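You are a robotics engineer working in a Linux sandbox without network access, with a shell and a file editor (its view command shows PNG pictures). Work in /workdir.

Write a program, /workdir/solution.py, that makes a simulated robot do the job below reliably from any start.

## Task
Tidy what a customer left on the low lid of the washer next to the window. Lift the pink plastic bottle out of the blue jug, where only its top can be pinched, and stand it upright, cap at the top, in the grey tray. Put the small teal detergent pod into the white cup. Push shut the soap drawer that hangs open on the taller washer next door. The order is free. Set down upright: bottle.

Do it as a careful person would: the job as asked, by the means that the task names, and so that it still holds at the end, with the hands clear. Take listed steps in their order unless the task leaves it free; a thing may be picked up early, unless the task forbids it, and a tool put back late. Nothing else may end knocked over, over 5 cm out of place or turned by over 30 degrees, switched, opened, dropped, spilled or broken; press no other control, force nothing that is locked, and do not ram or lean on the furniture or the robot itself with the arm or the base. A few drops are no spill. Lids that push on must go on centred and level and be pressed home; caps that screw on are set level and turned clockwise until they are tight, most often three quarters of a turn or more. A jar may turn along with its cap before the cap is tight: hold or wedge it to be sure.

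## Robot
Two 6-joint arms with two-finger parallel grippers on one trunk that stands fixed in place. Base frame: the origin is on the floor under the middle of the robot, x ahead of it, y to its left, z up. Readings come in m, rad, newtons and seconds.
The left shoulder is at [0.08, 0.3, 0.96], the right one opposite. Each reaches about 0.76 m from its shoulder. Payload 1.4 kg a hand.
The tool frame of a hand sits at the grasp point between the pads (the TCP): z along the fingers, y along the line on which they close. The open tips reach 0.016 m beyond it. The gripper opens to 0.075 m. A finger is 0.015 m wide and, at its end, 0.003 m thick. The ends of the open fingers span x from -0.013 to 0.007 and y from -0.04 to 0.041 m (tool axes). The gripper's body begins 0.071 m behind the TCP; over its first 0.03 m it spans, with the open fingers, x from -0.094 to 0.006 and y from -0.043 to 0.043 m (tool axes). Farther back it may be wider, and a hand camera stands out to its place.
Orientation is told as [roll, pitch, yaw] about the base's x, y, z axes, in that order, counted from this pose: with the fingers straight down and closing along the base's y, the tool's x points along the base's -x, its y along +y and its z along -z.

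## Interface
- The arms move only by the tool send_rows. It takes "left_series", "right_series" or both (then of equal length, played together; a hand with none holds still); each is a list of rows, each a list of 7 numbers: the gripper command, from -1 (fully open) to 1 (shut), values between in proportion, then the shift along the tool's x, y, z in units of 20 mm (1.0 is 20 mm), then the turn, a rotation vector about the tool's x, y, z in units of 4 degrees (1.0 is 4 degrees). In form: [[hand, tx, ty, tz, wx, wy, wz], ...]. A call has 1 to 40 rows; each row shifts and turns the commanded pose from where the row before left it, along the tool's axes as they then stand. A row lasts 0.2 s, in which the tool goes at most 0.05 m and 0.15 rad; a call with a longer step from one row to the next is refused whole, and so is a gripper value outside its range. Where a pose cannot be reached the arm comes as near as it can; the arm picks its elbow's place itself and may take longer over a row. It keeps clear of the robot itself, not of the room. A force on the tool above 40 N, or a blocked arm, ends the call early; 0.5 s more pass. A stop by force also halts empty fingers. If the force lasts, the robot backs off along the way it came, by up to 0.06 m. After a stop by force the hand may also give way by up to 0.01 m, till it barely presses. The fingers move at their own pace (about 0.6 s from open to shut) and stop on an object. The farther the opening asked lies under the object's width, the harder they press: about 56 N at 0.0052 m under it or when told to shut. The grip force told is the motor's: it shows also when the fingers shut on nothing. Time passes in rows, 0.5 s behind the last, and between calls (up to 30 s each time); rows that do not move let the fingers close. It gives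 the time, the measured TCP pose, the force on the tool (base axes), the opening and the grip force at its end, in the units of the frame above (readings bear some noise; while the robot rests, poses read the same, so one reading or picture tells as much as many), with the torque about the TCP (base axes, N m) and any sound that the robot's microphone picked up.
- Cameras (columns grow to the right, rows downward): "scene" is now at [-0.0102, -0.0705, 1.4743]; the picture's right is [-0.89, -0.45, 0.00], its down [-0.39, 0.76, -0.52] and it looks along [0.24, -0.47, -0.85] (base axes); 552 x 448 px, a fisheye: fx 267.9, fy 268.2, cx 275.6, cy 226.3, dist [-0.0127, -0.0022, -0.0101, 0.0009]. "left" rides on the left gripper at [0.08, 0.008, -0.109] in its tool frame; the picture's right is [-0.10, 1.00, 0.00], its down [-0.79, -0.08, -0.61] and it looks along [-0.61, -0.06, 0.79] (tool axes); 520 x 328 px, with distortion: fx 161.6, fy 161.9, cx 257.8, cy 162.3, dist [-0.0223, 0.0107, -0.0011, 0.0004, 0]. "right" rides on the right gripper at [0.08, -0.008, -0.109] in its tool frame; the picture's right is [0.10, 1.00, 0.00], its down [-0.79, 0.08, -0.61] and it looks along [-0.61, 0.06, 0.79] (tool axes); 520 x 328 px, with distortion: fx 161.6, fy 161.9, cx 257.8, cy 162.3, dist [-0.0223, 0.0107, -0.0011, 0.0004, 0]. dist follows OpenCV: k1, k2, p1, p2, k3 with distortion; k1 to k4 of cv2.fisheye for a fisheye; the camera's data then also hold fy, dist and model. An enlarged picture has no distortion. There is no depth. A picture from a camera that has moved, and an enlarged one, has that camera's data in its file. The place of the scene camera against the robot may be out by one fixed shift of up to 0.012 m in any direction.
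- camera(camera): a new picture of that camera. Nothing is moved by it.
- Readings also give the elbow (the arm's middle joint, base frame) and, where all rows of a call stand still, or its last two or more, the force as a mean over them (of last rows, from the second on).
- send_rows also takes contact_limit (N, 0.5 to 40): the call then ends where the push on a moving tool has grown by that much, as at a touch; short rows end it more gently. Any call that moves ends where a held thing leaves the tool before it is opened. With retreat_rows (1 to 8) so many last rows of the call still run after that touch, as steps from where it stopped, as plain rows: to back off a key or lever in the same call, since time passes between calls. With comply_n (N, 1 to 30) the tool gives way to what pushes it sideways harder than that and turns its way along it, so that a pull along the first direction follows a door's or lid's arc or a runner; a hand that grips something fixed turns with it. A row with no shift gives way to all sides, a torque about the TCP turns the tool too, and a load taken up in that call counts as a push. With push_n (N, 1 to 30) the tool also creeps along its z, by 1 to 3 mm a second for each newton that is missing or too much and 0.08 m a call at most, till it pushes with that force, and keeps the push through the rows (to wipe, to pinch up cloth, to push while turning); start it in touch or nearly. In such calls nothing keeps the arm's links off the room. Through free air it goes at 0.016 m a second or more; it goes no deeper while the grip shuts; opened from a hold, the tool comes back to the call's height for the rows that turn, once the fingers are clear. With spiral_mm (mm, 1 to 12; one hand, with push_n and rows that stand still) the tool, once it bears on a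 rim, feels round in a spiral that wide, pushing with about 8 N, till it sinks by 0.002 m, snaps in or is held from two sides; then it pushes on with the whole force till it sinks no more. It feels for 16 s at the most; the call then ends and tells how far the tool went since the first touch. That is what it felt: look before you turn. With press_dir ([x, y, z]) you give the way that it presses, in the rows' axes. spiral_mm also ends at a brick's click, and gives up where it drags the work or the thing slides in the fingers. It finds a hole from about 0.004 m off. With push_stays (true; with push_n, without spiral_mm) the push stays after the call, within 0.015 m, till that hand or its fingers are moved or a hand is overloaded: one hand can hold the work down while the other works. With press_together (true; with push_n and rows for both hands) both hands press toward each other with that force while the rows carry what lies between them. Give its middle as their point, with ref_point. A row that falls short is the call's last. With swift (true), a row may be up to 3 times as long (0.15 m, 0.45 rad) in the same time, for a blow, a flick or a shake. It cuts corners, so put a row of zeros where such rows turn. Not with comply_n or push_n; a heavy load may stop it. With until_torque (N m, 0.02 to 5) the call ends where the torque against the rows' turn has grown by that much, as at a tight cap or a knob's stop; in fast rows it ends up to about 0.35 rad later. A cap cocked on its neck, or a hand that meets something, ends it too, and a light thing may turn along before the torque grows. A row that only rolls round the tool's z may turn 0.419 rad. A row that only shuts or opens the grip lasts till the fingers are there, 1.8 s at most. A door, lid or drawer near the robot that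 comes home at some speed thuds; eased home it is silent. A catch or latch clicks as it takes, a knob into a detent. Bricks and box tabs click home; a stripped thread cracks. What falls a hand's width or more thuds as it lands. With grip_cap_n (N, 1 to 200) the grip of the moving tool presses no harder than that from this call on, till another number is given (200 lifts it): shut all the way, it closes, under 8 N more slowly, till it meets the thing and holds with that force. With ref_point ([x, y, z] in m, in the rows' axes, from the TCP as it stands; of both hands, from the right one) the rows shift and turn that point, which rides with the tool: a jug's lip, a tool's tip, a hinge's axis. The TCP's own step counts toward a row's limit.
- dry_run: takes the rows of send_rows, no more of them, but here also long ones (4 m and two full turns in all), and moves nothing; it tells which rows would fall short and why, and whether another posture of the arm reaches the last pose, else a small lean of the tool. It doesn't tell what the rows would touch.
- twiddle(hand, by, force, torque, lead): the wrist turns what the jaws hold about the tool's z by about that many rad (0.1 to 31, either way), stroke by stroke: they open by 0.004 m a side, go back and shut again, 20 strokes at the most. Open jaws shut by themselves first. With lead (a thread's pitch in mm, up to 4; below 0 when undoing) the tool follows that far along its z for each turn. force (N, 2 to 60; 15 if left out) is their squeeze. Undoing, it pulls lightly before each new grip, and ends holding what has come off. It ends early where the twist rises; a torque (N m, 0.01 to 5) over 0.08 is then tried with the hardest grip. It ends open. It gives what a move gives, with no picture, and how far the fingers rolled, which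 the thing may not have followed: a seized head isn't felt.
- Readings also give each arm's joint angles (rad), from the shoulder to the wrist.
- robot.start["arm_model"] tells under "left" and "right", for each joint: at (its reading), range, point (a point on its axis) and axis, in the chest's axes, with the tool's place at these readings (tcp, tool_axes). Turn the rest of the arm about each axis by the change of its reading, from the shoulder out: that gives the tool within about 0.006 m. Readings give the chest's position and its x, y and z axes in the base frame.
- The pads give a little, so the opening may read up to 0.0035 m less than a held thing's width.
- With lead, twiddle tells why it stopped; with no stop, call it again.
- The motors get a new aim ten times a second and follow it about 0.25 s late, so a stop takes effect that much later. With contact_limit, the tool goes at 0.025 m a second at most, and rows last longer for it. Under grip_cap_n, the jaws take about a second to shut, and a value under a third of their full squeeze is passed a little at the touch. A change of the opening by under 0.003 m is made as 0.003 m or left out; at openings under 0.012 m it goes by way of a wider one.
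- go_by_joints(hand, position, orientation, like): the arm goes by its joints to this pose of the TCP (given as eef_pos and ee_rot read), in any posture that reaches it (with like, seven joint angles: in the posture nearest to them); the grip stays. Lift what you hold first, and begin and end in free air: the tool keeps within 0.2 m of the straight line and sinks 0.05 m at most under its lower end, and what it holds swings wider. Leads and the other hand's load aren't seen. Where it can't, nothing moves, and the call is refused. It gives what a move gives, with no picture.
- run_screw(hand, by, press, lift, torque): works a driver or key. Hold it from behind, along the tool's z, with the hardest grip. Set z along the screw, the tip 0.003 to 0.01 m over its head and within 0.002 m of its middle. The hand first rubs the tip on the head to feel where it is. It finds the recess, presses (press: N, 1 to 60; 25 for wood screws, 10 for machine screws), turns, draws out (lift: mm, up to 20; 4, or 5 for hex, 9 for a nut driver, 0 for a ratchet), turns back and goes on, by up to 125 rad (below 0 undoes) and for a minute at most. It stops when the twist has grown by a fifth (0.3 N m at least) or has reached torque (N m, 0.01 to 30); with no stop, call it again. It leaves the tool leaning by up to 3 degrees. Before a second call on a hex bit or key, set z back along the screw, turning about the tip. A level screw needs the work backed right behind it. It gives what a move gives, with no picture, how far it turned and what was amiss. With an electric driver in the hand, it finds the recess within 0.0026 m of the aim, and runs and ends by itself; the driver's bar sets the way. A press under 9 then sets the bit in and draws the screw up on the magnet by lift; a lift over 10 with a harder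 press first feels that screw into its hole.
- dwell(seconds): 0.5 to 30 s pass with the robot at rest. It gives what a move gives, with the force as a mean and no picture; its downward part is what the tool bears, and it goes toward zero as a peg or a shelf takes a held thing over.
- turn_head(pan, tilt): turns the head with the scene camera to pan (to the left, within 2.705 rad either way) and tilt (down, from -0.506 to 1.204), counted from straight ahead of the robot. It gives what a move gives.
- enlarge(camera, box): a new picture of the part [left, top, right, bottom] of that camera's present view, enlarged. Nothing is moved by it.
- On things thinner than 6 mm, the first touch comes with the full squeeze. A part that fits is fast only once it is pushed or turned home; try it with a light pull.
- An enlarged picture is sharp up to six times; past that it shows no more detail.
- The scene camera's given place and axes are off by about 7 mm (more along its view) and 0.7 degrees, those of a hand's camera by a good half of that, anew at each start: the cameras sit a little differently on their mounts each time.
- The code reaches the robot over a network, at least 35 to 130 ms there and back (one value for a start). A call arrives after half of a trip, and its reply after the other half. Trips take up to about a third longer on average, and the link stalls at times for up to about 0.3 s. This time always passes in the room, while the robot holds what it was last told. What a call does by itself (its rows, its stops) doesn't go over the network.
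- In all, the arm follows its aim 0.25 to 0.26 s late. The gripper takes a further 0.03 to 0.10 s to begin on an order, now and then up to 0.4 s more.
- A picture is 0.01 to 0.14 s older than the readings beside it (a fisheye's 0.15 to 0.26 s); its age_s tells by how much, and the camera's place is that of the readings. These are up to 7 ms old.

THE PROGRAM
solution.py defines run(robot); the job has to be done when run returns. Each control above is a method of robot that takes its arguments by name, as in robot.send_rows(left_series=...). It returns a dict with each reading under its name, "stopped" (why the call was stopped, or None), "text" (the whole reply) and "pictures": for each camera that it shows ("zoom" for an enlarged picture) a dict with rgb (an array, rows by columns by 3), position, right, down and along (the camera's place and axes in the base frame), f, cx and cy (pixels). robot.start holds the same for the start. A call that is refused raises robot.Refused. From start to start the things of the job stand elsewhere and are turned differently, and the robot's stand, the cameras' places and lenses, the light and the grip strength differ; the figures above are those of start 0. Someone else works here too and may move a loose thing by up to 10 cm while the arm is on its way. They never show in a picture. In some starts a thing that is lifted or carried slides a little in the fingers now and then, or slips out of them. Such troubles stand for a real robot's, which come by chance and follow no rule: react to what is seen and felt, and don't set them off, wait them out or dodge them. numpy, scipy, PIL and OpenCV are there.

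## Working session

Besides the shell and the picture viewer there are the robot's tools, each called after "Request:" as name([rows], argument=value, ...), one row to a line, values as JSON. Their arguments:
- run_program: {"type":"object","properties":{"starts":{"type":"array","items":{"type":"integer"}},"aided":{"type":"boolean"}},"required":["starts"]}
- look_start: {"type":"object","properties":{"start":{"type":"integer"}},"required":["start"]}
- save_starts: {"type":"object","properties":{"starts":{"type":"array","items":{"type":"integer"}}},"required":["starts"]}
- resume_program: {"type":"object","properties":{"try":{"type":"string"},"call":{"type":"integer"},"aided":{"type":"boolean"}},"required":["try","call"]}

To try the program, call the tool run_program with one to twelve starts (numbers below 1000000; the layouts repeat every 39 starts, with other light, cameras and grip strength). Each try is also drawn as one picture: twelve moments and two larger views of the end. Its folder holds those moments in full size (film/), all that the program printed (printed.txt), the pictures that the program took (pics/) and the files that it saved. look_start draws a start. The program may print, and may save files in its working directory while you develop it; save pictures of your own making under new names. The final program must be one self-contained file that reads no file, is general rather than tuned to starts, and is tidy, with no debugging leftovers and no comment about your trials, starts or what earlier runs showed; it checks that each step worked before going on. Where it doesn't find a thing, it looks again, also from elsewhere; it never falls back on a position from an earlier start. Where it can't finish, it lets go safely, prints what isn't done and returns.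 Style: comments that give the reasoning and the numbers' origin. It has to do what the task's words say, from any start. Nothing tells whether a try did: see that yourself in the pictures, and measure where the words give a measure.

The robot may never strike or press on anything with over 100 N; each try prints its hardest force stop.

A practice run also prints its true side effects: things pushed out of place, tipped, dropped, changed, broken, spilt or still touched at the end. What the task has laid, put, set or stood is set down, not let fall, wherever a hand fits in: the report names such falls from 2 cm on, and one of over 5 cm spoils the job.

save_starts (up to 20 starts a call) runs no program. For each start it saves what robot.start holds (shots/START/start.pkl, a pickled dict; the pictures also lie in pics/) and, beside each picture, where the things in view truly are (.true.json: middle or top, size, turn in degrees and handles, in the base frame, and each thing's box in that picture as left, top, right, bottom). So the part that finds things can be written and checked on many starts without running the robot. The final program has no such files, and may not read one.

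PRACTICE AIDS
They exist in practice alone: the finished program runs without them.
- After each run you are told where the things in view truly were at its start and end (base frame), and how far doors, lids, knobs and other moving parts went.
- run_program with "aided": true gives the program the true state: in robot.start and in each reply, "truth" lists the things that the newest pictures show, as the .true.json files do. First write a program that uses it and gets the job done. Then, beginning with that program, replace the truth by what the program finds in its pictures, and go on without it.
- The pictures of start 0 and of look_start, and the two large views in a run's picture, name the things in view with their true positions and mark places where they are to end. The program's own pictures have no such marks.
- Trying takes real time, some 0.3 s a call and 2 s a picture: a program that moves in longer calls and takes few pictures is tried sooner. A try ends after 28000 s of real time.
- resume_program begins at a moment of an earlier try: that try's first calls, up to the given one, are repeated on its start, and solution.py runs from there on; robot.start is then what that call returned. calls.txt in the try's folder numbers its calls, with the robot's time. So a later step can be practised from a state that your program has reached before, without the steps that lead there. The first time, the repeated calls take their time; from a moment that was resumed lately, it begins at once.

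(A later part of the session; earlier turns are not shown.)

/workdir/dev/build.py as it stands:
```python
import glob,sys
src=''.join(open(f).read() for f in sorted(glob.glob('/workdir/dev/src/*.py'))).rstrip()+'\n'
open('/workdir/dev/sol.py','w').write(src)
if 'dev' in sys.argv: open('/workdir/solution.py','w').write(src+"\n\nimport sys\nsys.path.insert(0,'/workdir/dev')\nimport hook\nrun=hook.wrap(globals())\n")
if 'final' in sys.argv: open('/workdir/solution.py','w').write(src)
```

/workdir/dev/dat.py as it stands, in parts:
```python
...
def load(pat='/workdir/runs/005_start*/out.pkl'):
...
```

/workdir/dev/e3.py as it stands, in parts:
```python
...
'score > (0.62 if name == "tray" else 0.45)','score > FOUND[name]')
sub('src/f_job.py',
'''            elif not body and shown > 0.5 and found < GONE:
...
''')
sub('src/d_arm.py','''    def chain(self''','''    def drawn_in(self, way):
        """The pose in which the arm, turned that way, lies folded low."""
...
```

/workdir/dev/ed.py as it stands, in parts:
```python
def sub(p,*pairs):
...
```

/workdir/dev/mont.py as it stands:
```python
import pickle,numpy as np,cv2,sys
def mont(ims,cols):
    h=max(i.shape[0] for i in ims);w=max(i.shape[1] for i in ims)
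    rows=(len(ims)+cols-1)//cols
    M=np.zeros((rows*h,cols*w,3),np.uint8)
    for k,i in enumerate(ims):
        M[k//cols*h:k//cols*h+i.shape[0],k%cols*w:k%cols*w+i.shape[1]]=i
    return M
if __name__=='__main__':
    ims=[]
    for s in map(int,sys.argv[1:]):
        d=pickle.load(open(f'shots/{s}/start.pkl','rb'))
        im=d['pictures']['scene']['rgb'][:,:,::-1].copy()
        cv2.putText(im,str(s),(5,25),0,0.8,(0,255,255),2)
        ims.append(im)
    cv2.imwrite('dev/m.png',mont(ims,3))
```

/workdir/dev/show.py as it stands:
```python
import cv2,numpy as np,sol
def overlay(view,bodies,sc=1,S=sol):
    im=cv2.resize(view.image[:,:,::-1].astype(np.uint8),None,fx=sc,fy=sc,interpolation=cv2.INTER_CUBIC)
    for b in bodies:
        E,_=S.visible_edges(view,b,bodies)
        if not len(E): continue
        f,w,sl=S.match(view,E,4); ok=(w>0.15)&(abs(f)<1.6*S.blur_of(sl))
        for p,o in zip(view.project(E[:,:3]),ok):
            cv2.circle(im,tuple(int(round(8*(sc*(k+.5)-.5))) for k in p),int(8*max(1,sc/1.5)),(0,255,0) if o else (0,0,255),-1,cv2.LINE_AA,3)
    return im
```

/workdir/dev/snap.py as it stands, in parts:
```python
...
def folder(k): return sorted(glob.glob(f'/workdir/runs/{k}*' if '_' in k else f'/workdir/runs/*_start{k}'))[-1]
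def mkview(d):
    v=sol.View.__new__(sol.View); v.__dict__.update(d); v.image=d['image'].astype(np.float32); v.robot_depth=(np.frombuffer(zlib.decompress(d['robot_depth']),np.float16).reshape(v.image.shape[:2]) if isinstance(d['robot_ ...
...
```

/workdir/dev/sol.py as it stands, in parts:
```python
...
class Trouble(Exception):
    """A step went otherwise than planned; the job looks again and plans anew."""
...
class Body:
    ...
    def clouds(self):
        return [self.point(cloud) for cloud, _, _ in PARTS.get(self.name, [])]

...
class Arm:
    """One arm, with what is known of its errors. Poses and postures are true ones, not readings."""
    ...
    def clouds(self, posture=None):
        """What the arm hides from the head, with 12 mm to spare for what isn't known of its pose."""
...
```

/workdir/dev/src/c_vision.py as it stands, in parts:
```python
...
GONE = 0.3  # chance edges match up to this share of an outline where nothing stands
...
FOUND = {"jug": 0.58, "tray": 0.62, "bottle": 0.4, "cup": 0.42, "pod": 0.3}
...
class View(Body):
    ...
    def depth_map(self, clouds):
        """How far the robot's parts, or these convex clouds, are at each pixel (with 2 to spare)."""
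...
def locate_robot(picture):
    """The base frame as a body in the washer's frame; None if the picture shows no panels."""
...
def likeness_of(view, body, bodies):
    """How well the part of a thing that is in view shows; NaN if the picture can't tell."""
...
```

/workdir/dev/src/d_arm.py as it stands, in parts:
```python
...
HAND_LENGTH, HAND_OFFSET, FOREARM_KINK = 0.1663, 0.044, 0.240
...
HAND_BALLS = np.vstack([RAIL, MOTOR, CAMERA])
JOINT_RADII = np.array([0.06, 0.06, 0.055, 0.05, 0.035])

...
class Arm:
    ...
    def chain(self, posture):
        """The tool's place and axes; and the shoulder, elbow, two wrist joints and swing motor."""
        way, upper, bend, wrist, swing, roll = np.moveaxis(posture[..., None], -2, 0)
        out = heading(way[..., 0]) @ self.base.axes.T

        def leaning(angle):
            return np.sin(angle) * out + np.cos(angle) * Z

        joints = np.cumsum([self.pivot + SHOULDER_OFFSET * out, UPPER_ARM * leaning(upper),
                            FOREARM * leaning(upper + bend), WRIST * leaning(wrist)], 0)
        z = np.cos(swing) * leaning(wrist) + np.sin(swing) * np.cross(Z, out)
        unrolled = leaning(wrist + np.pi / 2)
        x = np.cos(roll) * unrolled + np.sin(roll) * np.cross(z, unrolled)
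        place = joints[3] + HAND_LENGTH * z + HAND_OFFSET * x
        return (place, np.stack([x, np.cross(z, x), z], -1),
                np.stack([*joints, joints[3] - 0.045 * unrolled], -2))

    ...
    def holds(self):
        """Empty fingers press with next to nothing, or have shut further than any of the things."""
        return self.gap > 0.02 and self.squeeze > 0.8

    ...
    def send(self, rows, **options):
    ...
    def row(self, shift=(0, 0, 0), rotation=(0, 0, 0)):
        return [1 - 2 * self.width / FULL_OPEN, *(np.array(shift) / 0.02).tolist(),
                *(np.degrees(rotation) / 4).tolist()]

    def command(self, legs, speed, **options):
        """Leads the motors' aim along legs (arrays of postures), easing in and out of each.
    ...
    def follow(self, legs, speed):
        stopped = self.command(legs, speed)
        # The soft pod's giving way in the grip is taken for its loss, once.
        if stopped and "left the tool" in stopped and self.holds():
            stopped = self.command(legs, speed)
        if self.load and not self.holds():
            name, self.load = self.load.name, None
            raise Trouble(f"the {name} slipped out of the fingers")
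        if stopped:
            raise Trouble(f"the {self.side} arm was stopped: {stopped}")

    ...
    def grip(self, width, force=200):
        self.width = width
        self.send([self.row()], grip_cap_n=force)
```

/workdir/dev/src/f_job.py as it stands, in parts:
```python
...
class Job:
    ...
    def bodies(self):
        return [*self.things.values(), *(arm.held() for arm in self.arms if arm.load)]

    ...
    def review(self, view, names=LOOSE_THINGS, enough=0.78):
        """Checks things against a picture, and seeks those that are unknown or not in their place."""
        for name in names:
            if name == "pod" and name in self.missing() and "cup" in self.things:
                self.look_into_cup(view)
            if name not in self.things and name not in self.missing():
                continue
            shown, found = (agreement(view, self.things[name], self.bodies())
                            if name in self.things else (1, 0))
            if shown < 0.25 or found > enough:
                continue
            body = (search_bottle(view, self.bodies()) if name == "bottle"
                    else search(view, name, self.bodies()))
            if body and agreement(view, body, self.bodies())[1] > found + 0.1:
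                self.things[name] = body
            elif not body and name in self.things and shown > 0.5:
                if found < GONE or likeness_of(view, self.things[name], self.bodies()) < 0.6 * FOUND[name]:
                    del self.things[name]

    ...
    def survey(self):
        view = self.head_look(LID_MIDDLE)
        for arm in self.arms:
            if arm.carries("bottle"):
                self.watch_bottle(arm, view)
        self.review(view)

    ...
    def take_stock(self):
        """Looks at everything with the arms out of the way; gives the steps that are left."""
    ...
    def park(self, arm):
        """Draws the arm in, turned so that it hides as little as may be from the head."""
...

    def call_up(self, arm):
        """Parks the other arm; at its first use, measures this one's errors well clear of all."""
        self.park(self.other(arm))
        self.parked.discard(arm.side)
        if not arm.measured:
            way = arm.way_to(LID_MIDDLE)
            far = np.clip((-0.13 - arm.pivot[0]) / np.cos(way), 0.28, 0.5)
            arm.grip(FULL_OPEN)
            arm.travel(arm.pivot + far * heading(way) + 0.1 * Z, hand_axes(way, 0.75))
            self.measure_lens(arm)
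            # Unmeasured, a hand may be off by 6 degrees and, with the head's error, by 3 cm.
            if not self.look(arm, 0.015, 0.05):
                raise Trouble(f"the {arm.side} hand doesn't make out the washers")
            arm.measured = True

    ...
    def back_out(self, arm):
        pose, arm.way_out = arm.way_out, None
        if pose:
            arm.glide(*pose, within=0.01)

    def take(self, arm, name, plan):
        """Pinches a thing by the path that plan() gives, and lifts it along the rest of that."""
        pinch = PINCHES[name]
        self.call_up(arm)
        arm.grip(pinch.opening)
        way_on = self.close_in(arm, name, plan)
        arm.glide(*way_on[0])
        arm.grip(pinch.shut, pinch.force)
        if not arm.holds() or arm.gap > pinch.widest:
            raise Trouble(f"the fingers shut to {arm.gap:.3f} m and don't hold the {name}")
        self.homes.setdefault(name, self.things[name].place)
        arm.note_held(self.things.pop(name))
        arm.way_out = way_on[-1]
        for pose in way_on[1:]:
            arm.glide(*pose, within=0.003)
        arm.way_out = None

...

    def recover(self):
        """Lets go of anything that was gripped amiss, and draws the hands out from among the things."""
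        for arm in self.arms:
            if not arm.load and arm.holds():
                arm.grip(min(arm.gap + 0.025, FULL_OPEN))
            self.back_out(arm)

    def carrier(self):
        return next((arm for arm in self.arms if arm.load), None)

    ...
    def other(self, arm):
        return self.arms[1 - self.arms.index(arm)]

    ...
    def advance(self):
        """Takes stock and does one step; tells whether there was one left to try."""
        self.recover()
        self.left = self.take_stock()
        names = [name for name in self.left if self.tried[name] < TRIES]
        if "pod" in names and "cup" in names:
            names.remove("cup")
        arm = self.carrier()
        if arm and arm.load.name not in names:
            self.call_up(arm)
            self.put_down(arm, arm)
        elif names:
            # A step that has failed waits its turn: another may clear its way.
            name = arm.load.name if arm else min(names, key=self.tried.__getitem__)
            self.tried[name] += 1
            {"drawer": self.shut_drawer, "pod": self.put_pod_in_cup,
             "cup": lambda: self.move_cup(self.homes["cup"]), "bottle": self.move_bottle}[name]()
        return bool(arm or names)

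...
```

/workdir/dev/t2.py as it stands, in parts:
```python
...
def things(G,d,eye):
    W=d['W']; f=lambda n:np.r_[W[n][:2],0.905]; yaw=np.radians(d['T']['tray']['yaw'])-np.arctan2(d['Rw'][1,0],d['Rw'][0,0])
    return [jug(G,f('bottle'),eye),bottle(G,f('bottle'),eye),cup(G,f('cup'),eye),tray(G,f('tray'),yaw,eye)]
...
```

```bash
cd /workdir/dev; cp -r src src_018; cat > e1.py <<'EOF'
from ed import sub
sub('src/d_arm.py',
'''JOINT_RADII = np.array([0.06, 0.06, 0.055, 0.05, 0.035])''',
'''JOINT_RADII = np.array([0.06, 0.06, 0.048, 0.055, 0.05, 0.04])''',
'''        """The tool's place and axes; and the shoulder, elbow, two wrist joints and swing motor."""''',
'''        """The tool's place and axes; and shoulder, elbow, kink, two wrist joints and swing motor."""''',
'''        return (place, np.stack([x, np.cross(z, x), z], -1),
                np.stack([*joints, joints[3] - 0.045 * unrolled], -2))''',
'''        kink = joints[2] - 0.2 * leaning(upper + bend + FOREARM_KINK)
        return (place, np.stack([x, np.cross(z, x), z], -1),
                np.stack([*joints[:2], kink, *joints[2:], joints[3] - 0.045 * unrolled], -2))''',
'''        """Empty fingers press with next to nothing, or have shut further than any of the things."""
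        return self.gap > 0.02 and self.squeeze > 0.8''',
'''        """Empty fingers press with 0.2 N at most, unless they have shut on each other."""
        return self.gap > 0.012 and self.squeeze > 0.8''',
('''        stopped = self.command(legs, speed)
        # The soft pod's''','''        if stopped:
            raise Trouble(f"the {self.side} arm was stopped'''),
'''        stopped = self.command(legs, speed)
        self.keep_hold()
        # The robot takes the soft pod's yielding in the grip for its loss.
        if stopped and "left the tool" in stopped:
            stopped = self.command(legs, speed)
            self.keep_hold()
''',
'''        self.send([self.row()], grip_cap_n=force)
''',
'''        self.send([self.row()], grip_cap_n=force)

    def tighten(self, force):
        """Follows a thing that yields, in steps of 4 mm: the gripper leaves out smaller ones."""
        for _ in range(2):
            if self.squeeze < force and self.width > 0.018:
                self.width -= 0.004
                self.send([self.row()])

    def keep_hold(self):
        if self.load:
            self.tighten(1.0)
            if not self.holds():
                name, self.load = self.load.name, None
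                raise Trouble(f"the {name} slipped out of the fingers")
''')
sub('src/f_job.py',
'''                if found < GONE or likeness_of(view, self.things[name], self.bodies()) < 0.6 * FOUND[name]:
                    del self.things[name]''',
'''                # Chance edges may match much of a small outline, so there the colour has a say.
                if found < GONE or name in ("cup", "pod") and (
                        likeness_of(view, self.things[name], self.bodies()) < 0.6 * FOUND[name]):
                    del self.things[name]''',
'''        if not arm.holds() or arm.gap > pinch.widest:
            raise Trouble(f"the fingers shut to {arm.gap:.3f} m and don't hold the {name}")''',
'''        arm.tighten(2.5)
        if not arm.holds() or arm.gap > pinch.widest:
            arm.grip(pinch.opening)
            raise Trouble(f"the fingers got no proper hold of the {name}")''',
('''    def recover(self):''','''    def carrier(self):'''),'',
'''        self.recover()
        self.left = self.take_stock()''','''        self.left = self.take_stock()''',
'''        self.recover()
        for arm in self.arms:
            self.park(arm)

''','''        self.park_both()

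''',
'''        for arm in self.arms:
            self.park(arm)
        if not self.drawer''','''        self.park_both()
        if not self.drawer''',
'''    def call_up(self, arm):''','''    def park_both(self):
        for arm in self.arms:
            self.back_out(arm)
            self.park(arm)

    def call_up(self, arm):''')
EOF
python e1.py; python build.py; grep -n "not found" /workdir/runs/018_start101/log.txt | head; grep -n "left the tool" /workdir/runs/018*/log.txt | cut -c1-220 | head -12
```

```text
51: 46   79.9 !! Trouble('not found: tray')
102: 95  137.0 !! Trouble('not found: cup')
103: 95  137.0 !! Trouble('not found: cup')
/workdir/runs/018_start100/log.txt:56: 58   92.9    text: stopped in row 1 (right hand): the held thing left the tool; the commanded pose is now the measured one
/workdir/runs/018_start101/log.txt:182:183  276.9    text: stopped in row 1 (right hand): the held thing left the tool; the commanded pose is now the measured one
/workdir/runs/018_start102/log.txt:62: 56  100.6    text: stopped in row 1 (right hand): the held thing left the tool; the commanded pose is now the measured one
/workdir/runs/018_start83/log.txt:166:181  302.4    text: stopped in row 1 (right hand): the held thing left the tool; the commanded pose is now the measured one
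/workdir/runs/018_start88/log.txt:55: 61  107.1    text: stopped in row 1 (right hand): the held thing left the tool; the commanded pose is now the measured one
/workdir/runs/018_start91/log.txt:54: 57   96.0    text: stopped in row 1 (right hand): the held thing left the tool; the commanded pose is now the measured one
/workdir/runs/018_start95/log.txt:124:132  188.0    text: stopped in row 1 (right hand): the held thing left the tool; the commanded pose is now the measured one
/workdir/runs/018_start97/log.txt:54: 47   92.3    text: stopped in row 1 (right hand): the held thing left the tool; the commanded pose is now the measured one
/workdir/runs/018_start98/log.txt:59: 71  111.3    text: stopped in row 1 (right hand): the held thing left the tool; the commanded pose is now the measured one
```

```bash
cd /workdir/dev; sed -n 92,103p /workdir/runs/018_start101/log.txt | cut -c1-200; cat > mask.py <<'EOF'
import sys,pickle,numpy as np,cv2,sol,types
from snap import *
ims=[]
for a in sys.argv[1:]:
    k,idx=a.split(':'); S=load(k); C=pickle.load(open(folder(k)+'/calls.pkl','rb'))
    base=sol.locate_robot(C['start']['pictures']['scene'])
    idx=[int(i) for i in idx.split(',')]
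    for i in idx:
        while S[i]['tag']!='head': i+=1
        s=S[i]; v=mkview(s['view']); r=[c[2] for c in C['calls'][:s['call']] if 'left_eef_pos' in c[2]][-1]
        arms=[sol.Arm(types.SimpleNamespace(start=r),h,base,{}) for h in('left','right')]
        v.robot_depth[:]=9; v.robot_depth=v.depth_map([c for a in arms for c in a.clouds()])
        im=overlay(v,[],1)
        cv2.drawContours(im,cv2.findContours((v.robot_depth<8).astype(np.uint8),cv2.RETR_LIST,cv2.CHAIN_APPROX_SIMPLE)[0],-1,(0,255,255),1)
        ims.append(im[70:480])
cv2.imwrite('m.png',mont(ims,3))
EOF
```

```text
 89  133.7 #22 head draw 69/49 open 13; cup 49/0 e[ 1 -1  0]; tray 55/87 e[1 0 0]; bott 18/100 e[ 0 -1  1]; wash 20/87
 90  133.7 look right (0.003, 0.01, 'tray') 1.00 d [-0.4  1.8 -0.4] [-0.1  0.1  0. ] off [-0.4 -0.4  0.   0.5  1.3  1. ] [-13   3   1] load [-5.7 -0.5 -3.8] [-19.9  -0.2]
 90  133.7 #23 right wash 13/100
 93  137.0   glide right n3 at [0.121 0.144 1.101] p70 b1.45 err [-0.3 -0.9  0.1] lead [ 4  1 32] F [4. 2. 0.] gap 0.0347 49.9
 94  137.0    watch d [0. 0. 0.] [0. 0. 0.] tilt 0.1 true 0
 94  137.0    search cup NONE 0.25 [0.19  0.223 0.905]
 94  137.0 #24 head draw 69/54 open 13; tray 54/89 e[1 0 0]; bott 13/100 e[-1  1  0]; wash 23/89
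 95  137.0 look right (0.003, 0.01, 'tray') 1.00 d [-1.1  0.3 -0.2] [-0.  0. -0.] off [-0.4 -0.4  0.1  0.5  1.3  0.9] [-14   3   1] load [-5.7 -0.5 -3.8] [-19.9  -0.2]
 95  137.0 #25 right tray 4/80 e[1 0 0]; wash 15/100
 95  137.0    search cup NONE None
 95  137.0 !! Trouble('not found: cup')
 95  137.0 !! Trouble('not found: cup')
```

```bash
cd /workdir/dev; python -W ignore mask.py 018_start101:22,8 018_start95:20 018_start93:25 018_start88:20,30
```

```text
(no output)
```

View /workdir/dev/m.png

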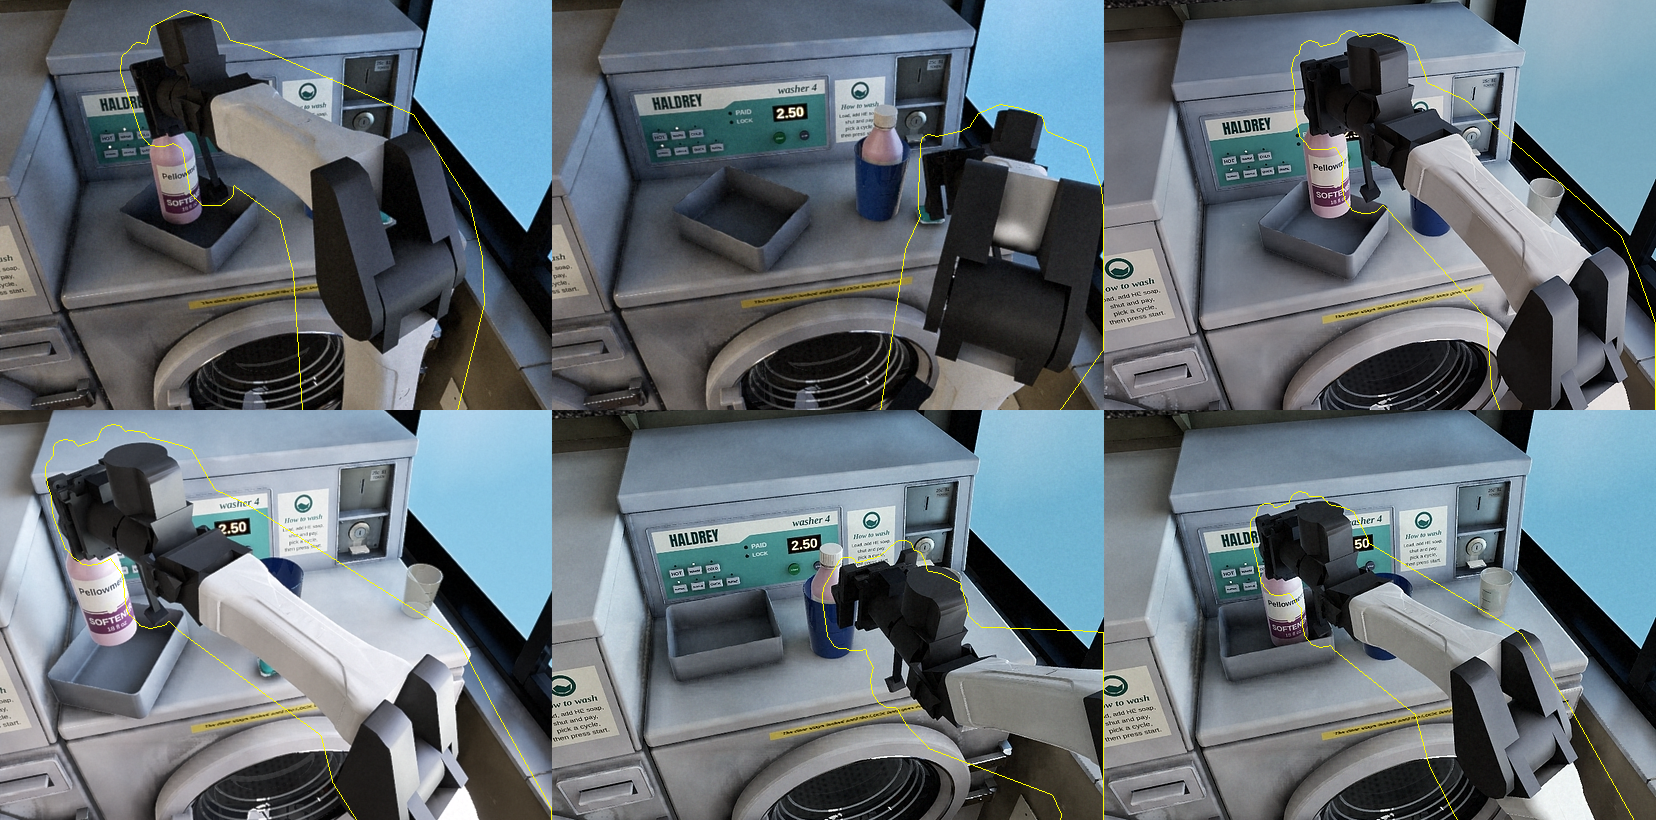

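```bash
cd /workdir/dev; OMP_NUM_THREADS=1 timeout 560 python -W ignore fake.py 26 27 28 29 32 34 36 37 38 0 4 8 | cut -c1-170; python build.py dev
```

```text
26 119s  53 calls cpu  5 low 0.024 left close_in          tilt 11 podtilt 50; slant 17 h 0.30 roll -1.8; None; 
27 119s  53 calls cpu  4 low 0.026 right close_in bottle  tilt  6 podtilt 51; slant 17 h 0.26 roll -1.8; None; 
28 120s  53 calls cpu  4 low 0.028 right close_in bottle  tilt  8 podtilt 30; slant 18 h 0.30 roll -1.8; None; 
29 125s  53 calls cpu  4 low 0.028 right close_in bottle  tilt  0 podtilt 48; slant 19 h 0.32 roll -1.8; None; 
32 116s  53 calls cpu  5 low 0.025 right close_in bottle  tilt 14 podtilt 42; slant 18 h 0.30 roll -1.8; None; 
34 120s  53 calls cpu  4 low 0.028 right close_in bottle  tilt  0 podtilt 35; slant 4 h 0.26 roll -1.8; None; 
36 116s  53 calls cpu  4 low 0.027 right close_in bottle  tilt  3 podtilt 44; slant 17 h 0.32 roll -1.8; None; 
37 119s  53 calls cpu  5 low 0.020 right close_in         tilt  8 podtilt 29; slant 13 h 0.28 roll -1.8; None; 
38 121s  53 calls cpu  4 low 0.028 right close_in bottle  tilt  0 podtilt 47; slant 18 h 0.30 roll -1.8; None; 
 0 119s  53 calls cpu  4 low 0.028 right close_in bottle  tilt  4 podtilt 50; slant 15 h 0.29 roll -1.8; None; 
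 4 148s  66 calls cpu  9 low 0.018 right park             tilt  3 drag [-1. -6.]; podtilt 40; slant 11 h 0.26 roll -1.8; None; 
 8 172s  89 calls cpu 11 low 0.025 right close_in bottle  tilt  6 cup [ 1. -7.]; podtilt 40; slant 13 h 0.27 roll -1.8; cup [-1.  7.]; None; 
```

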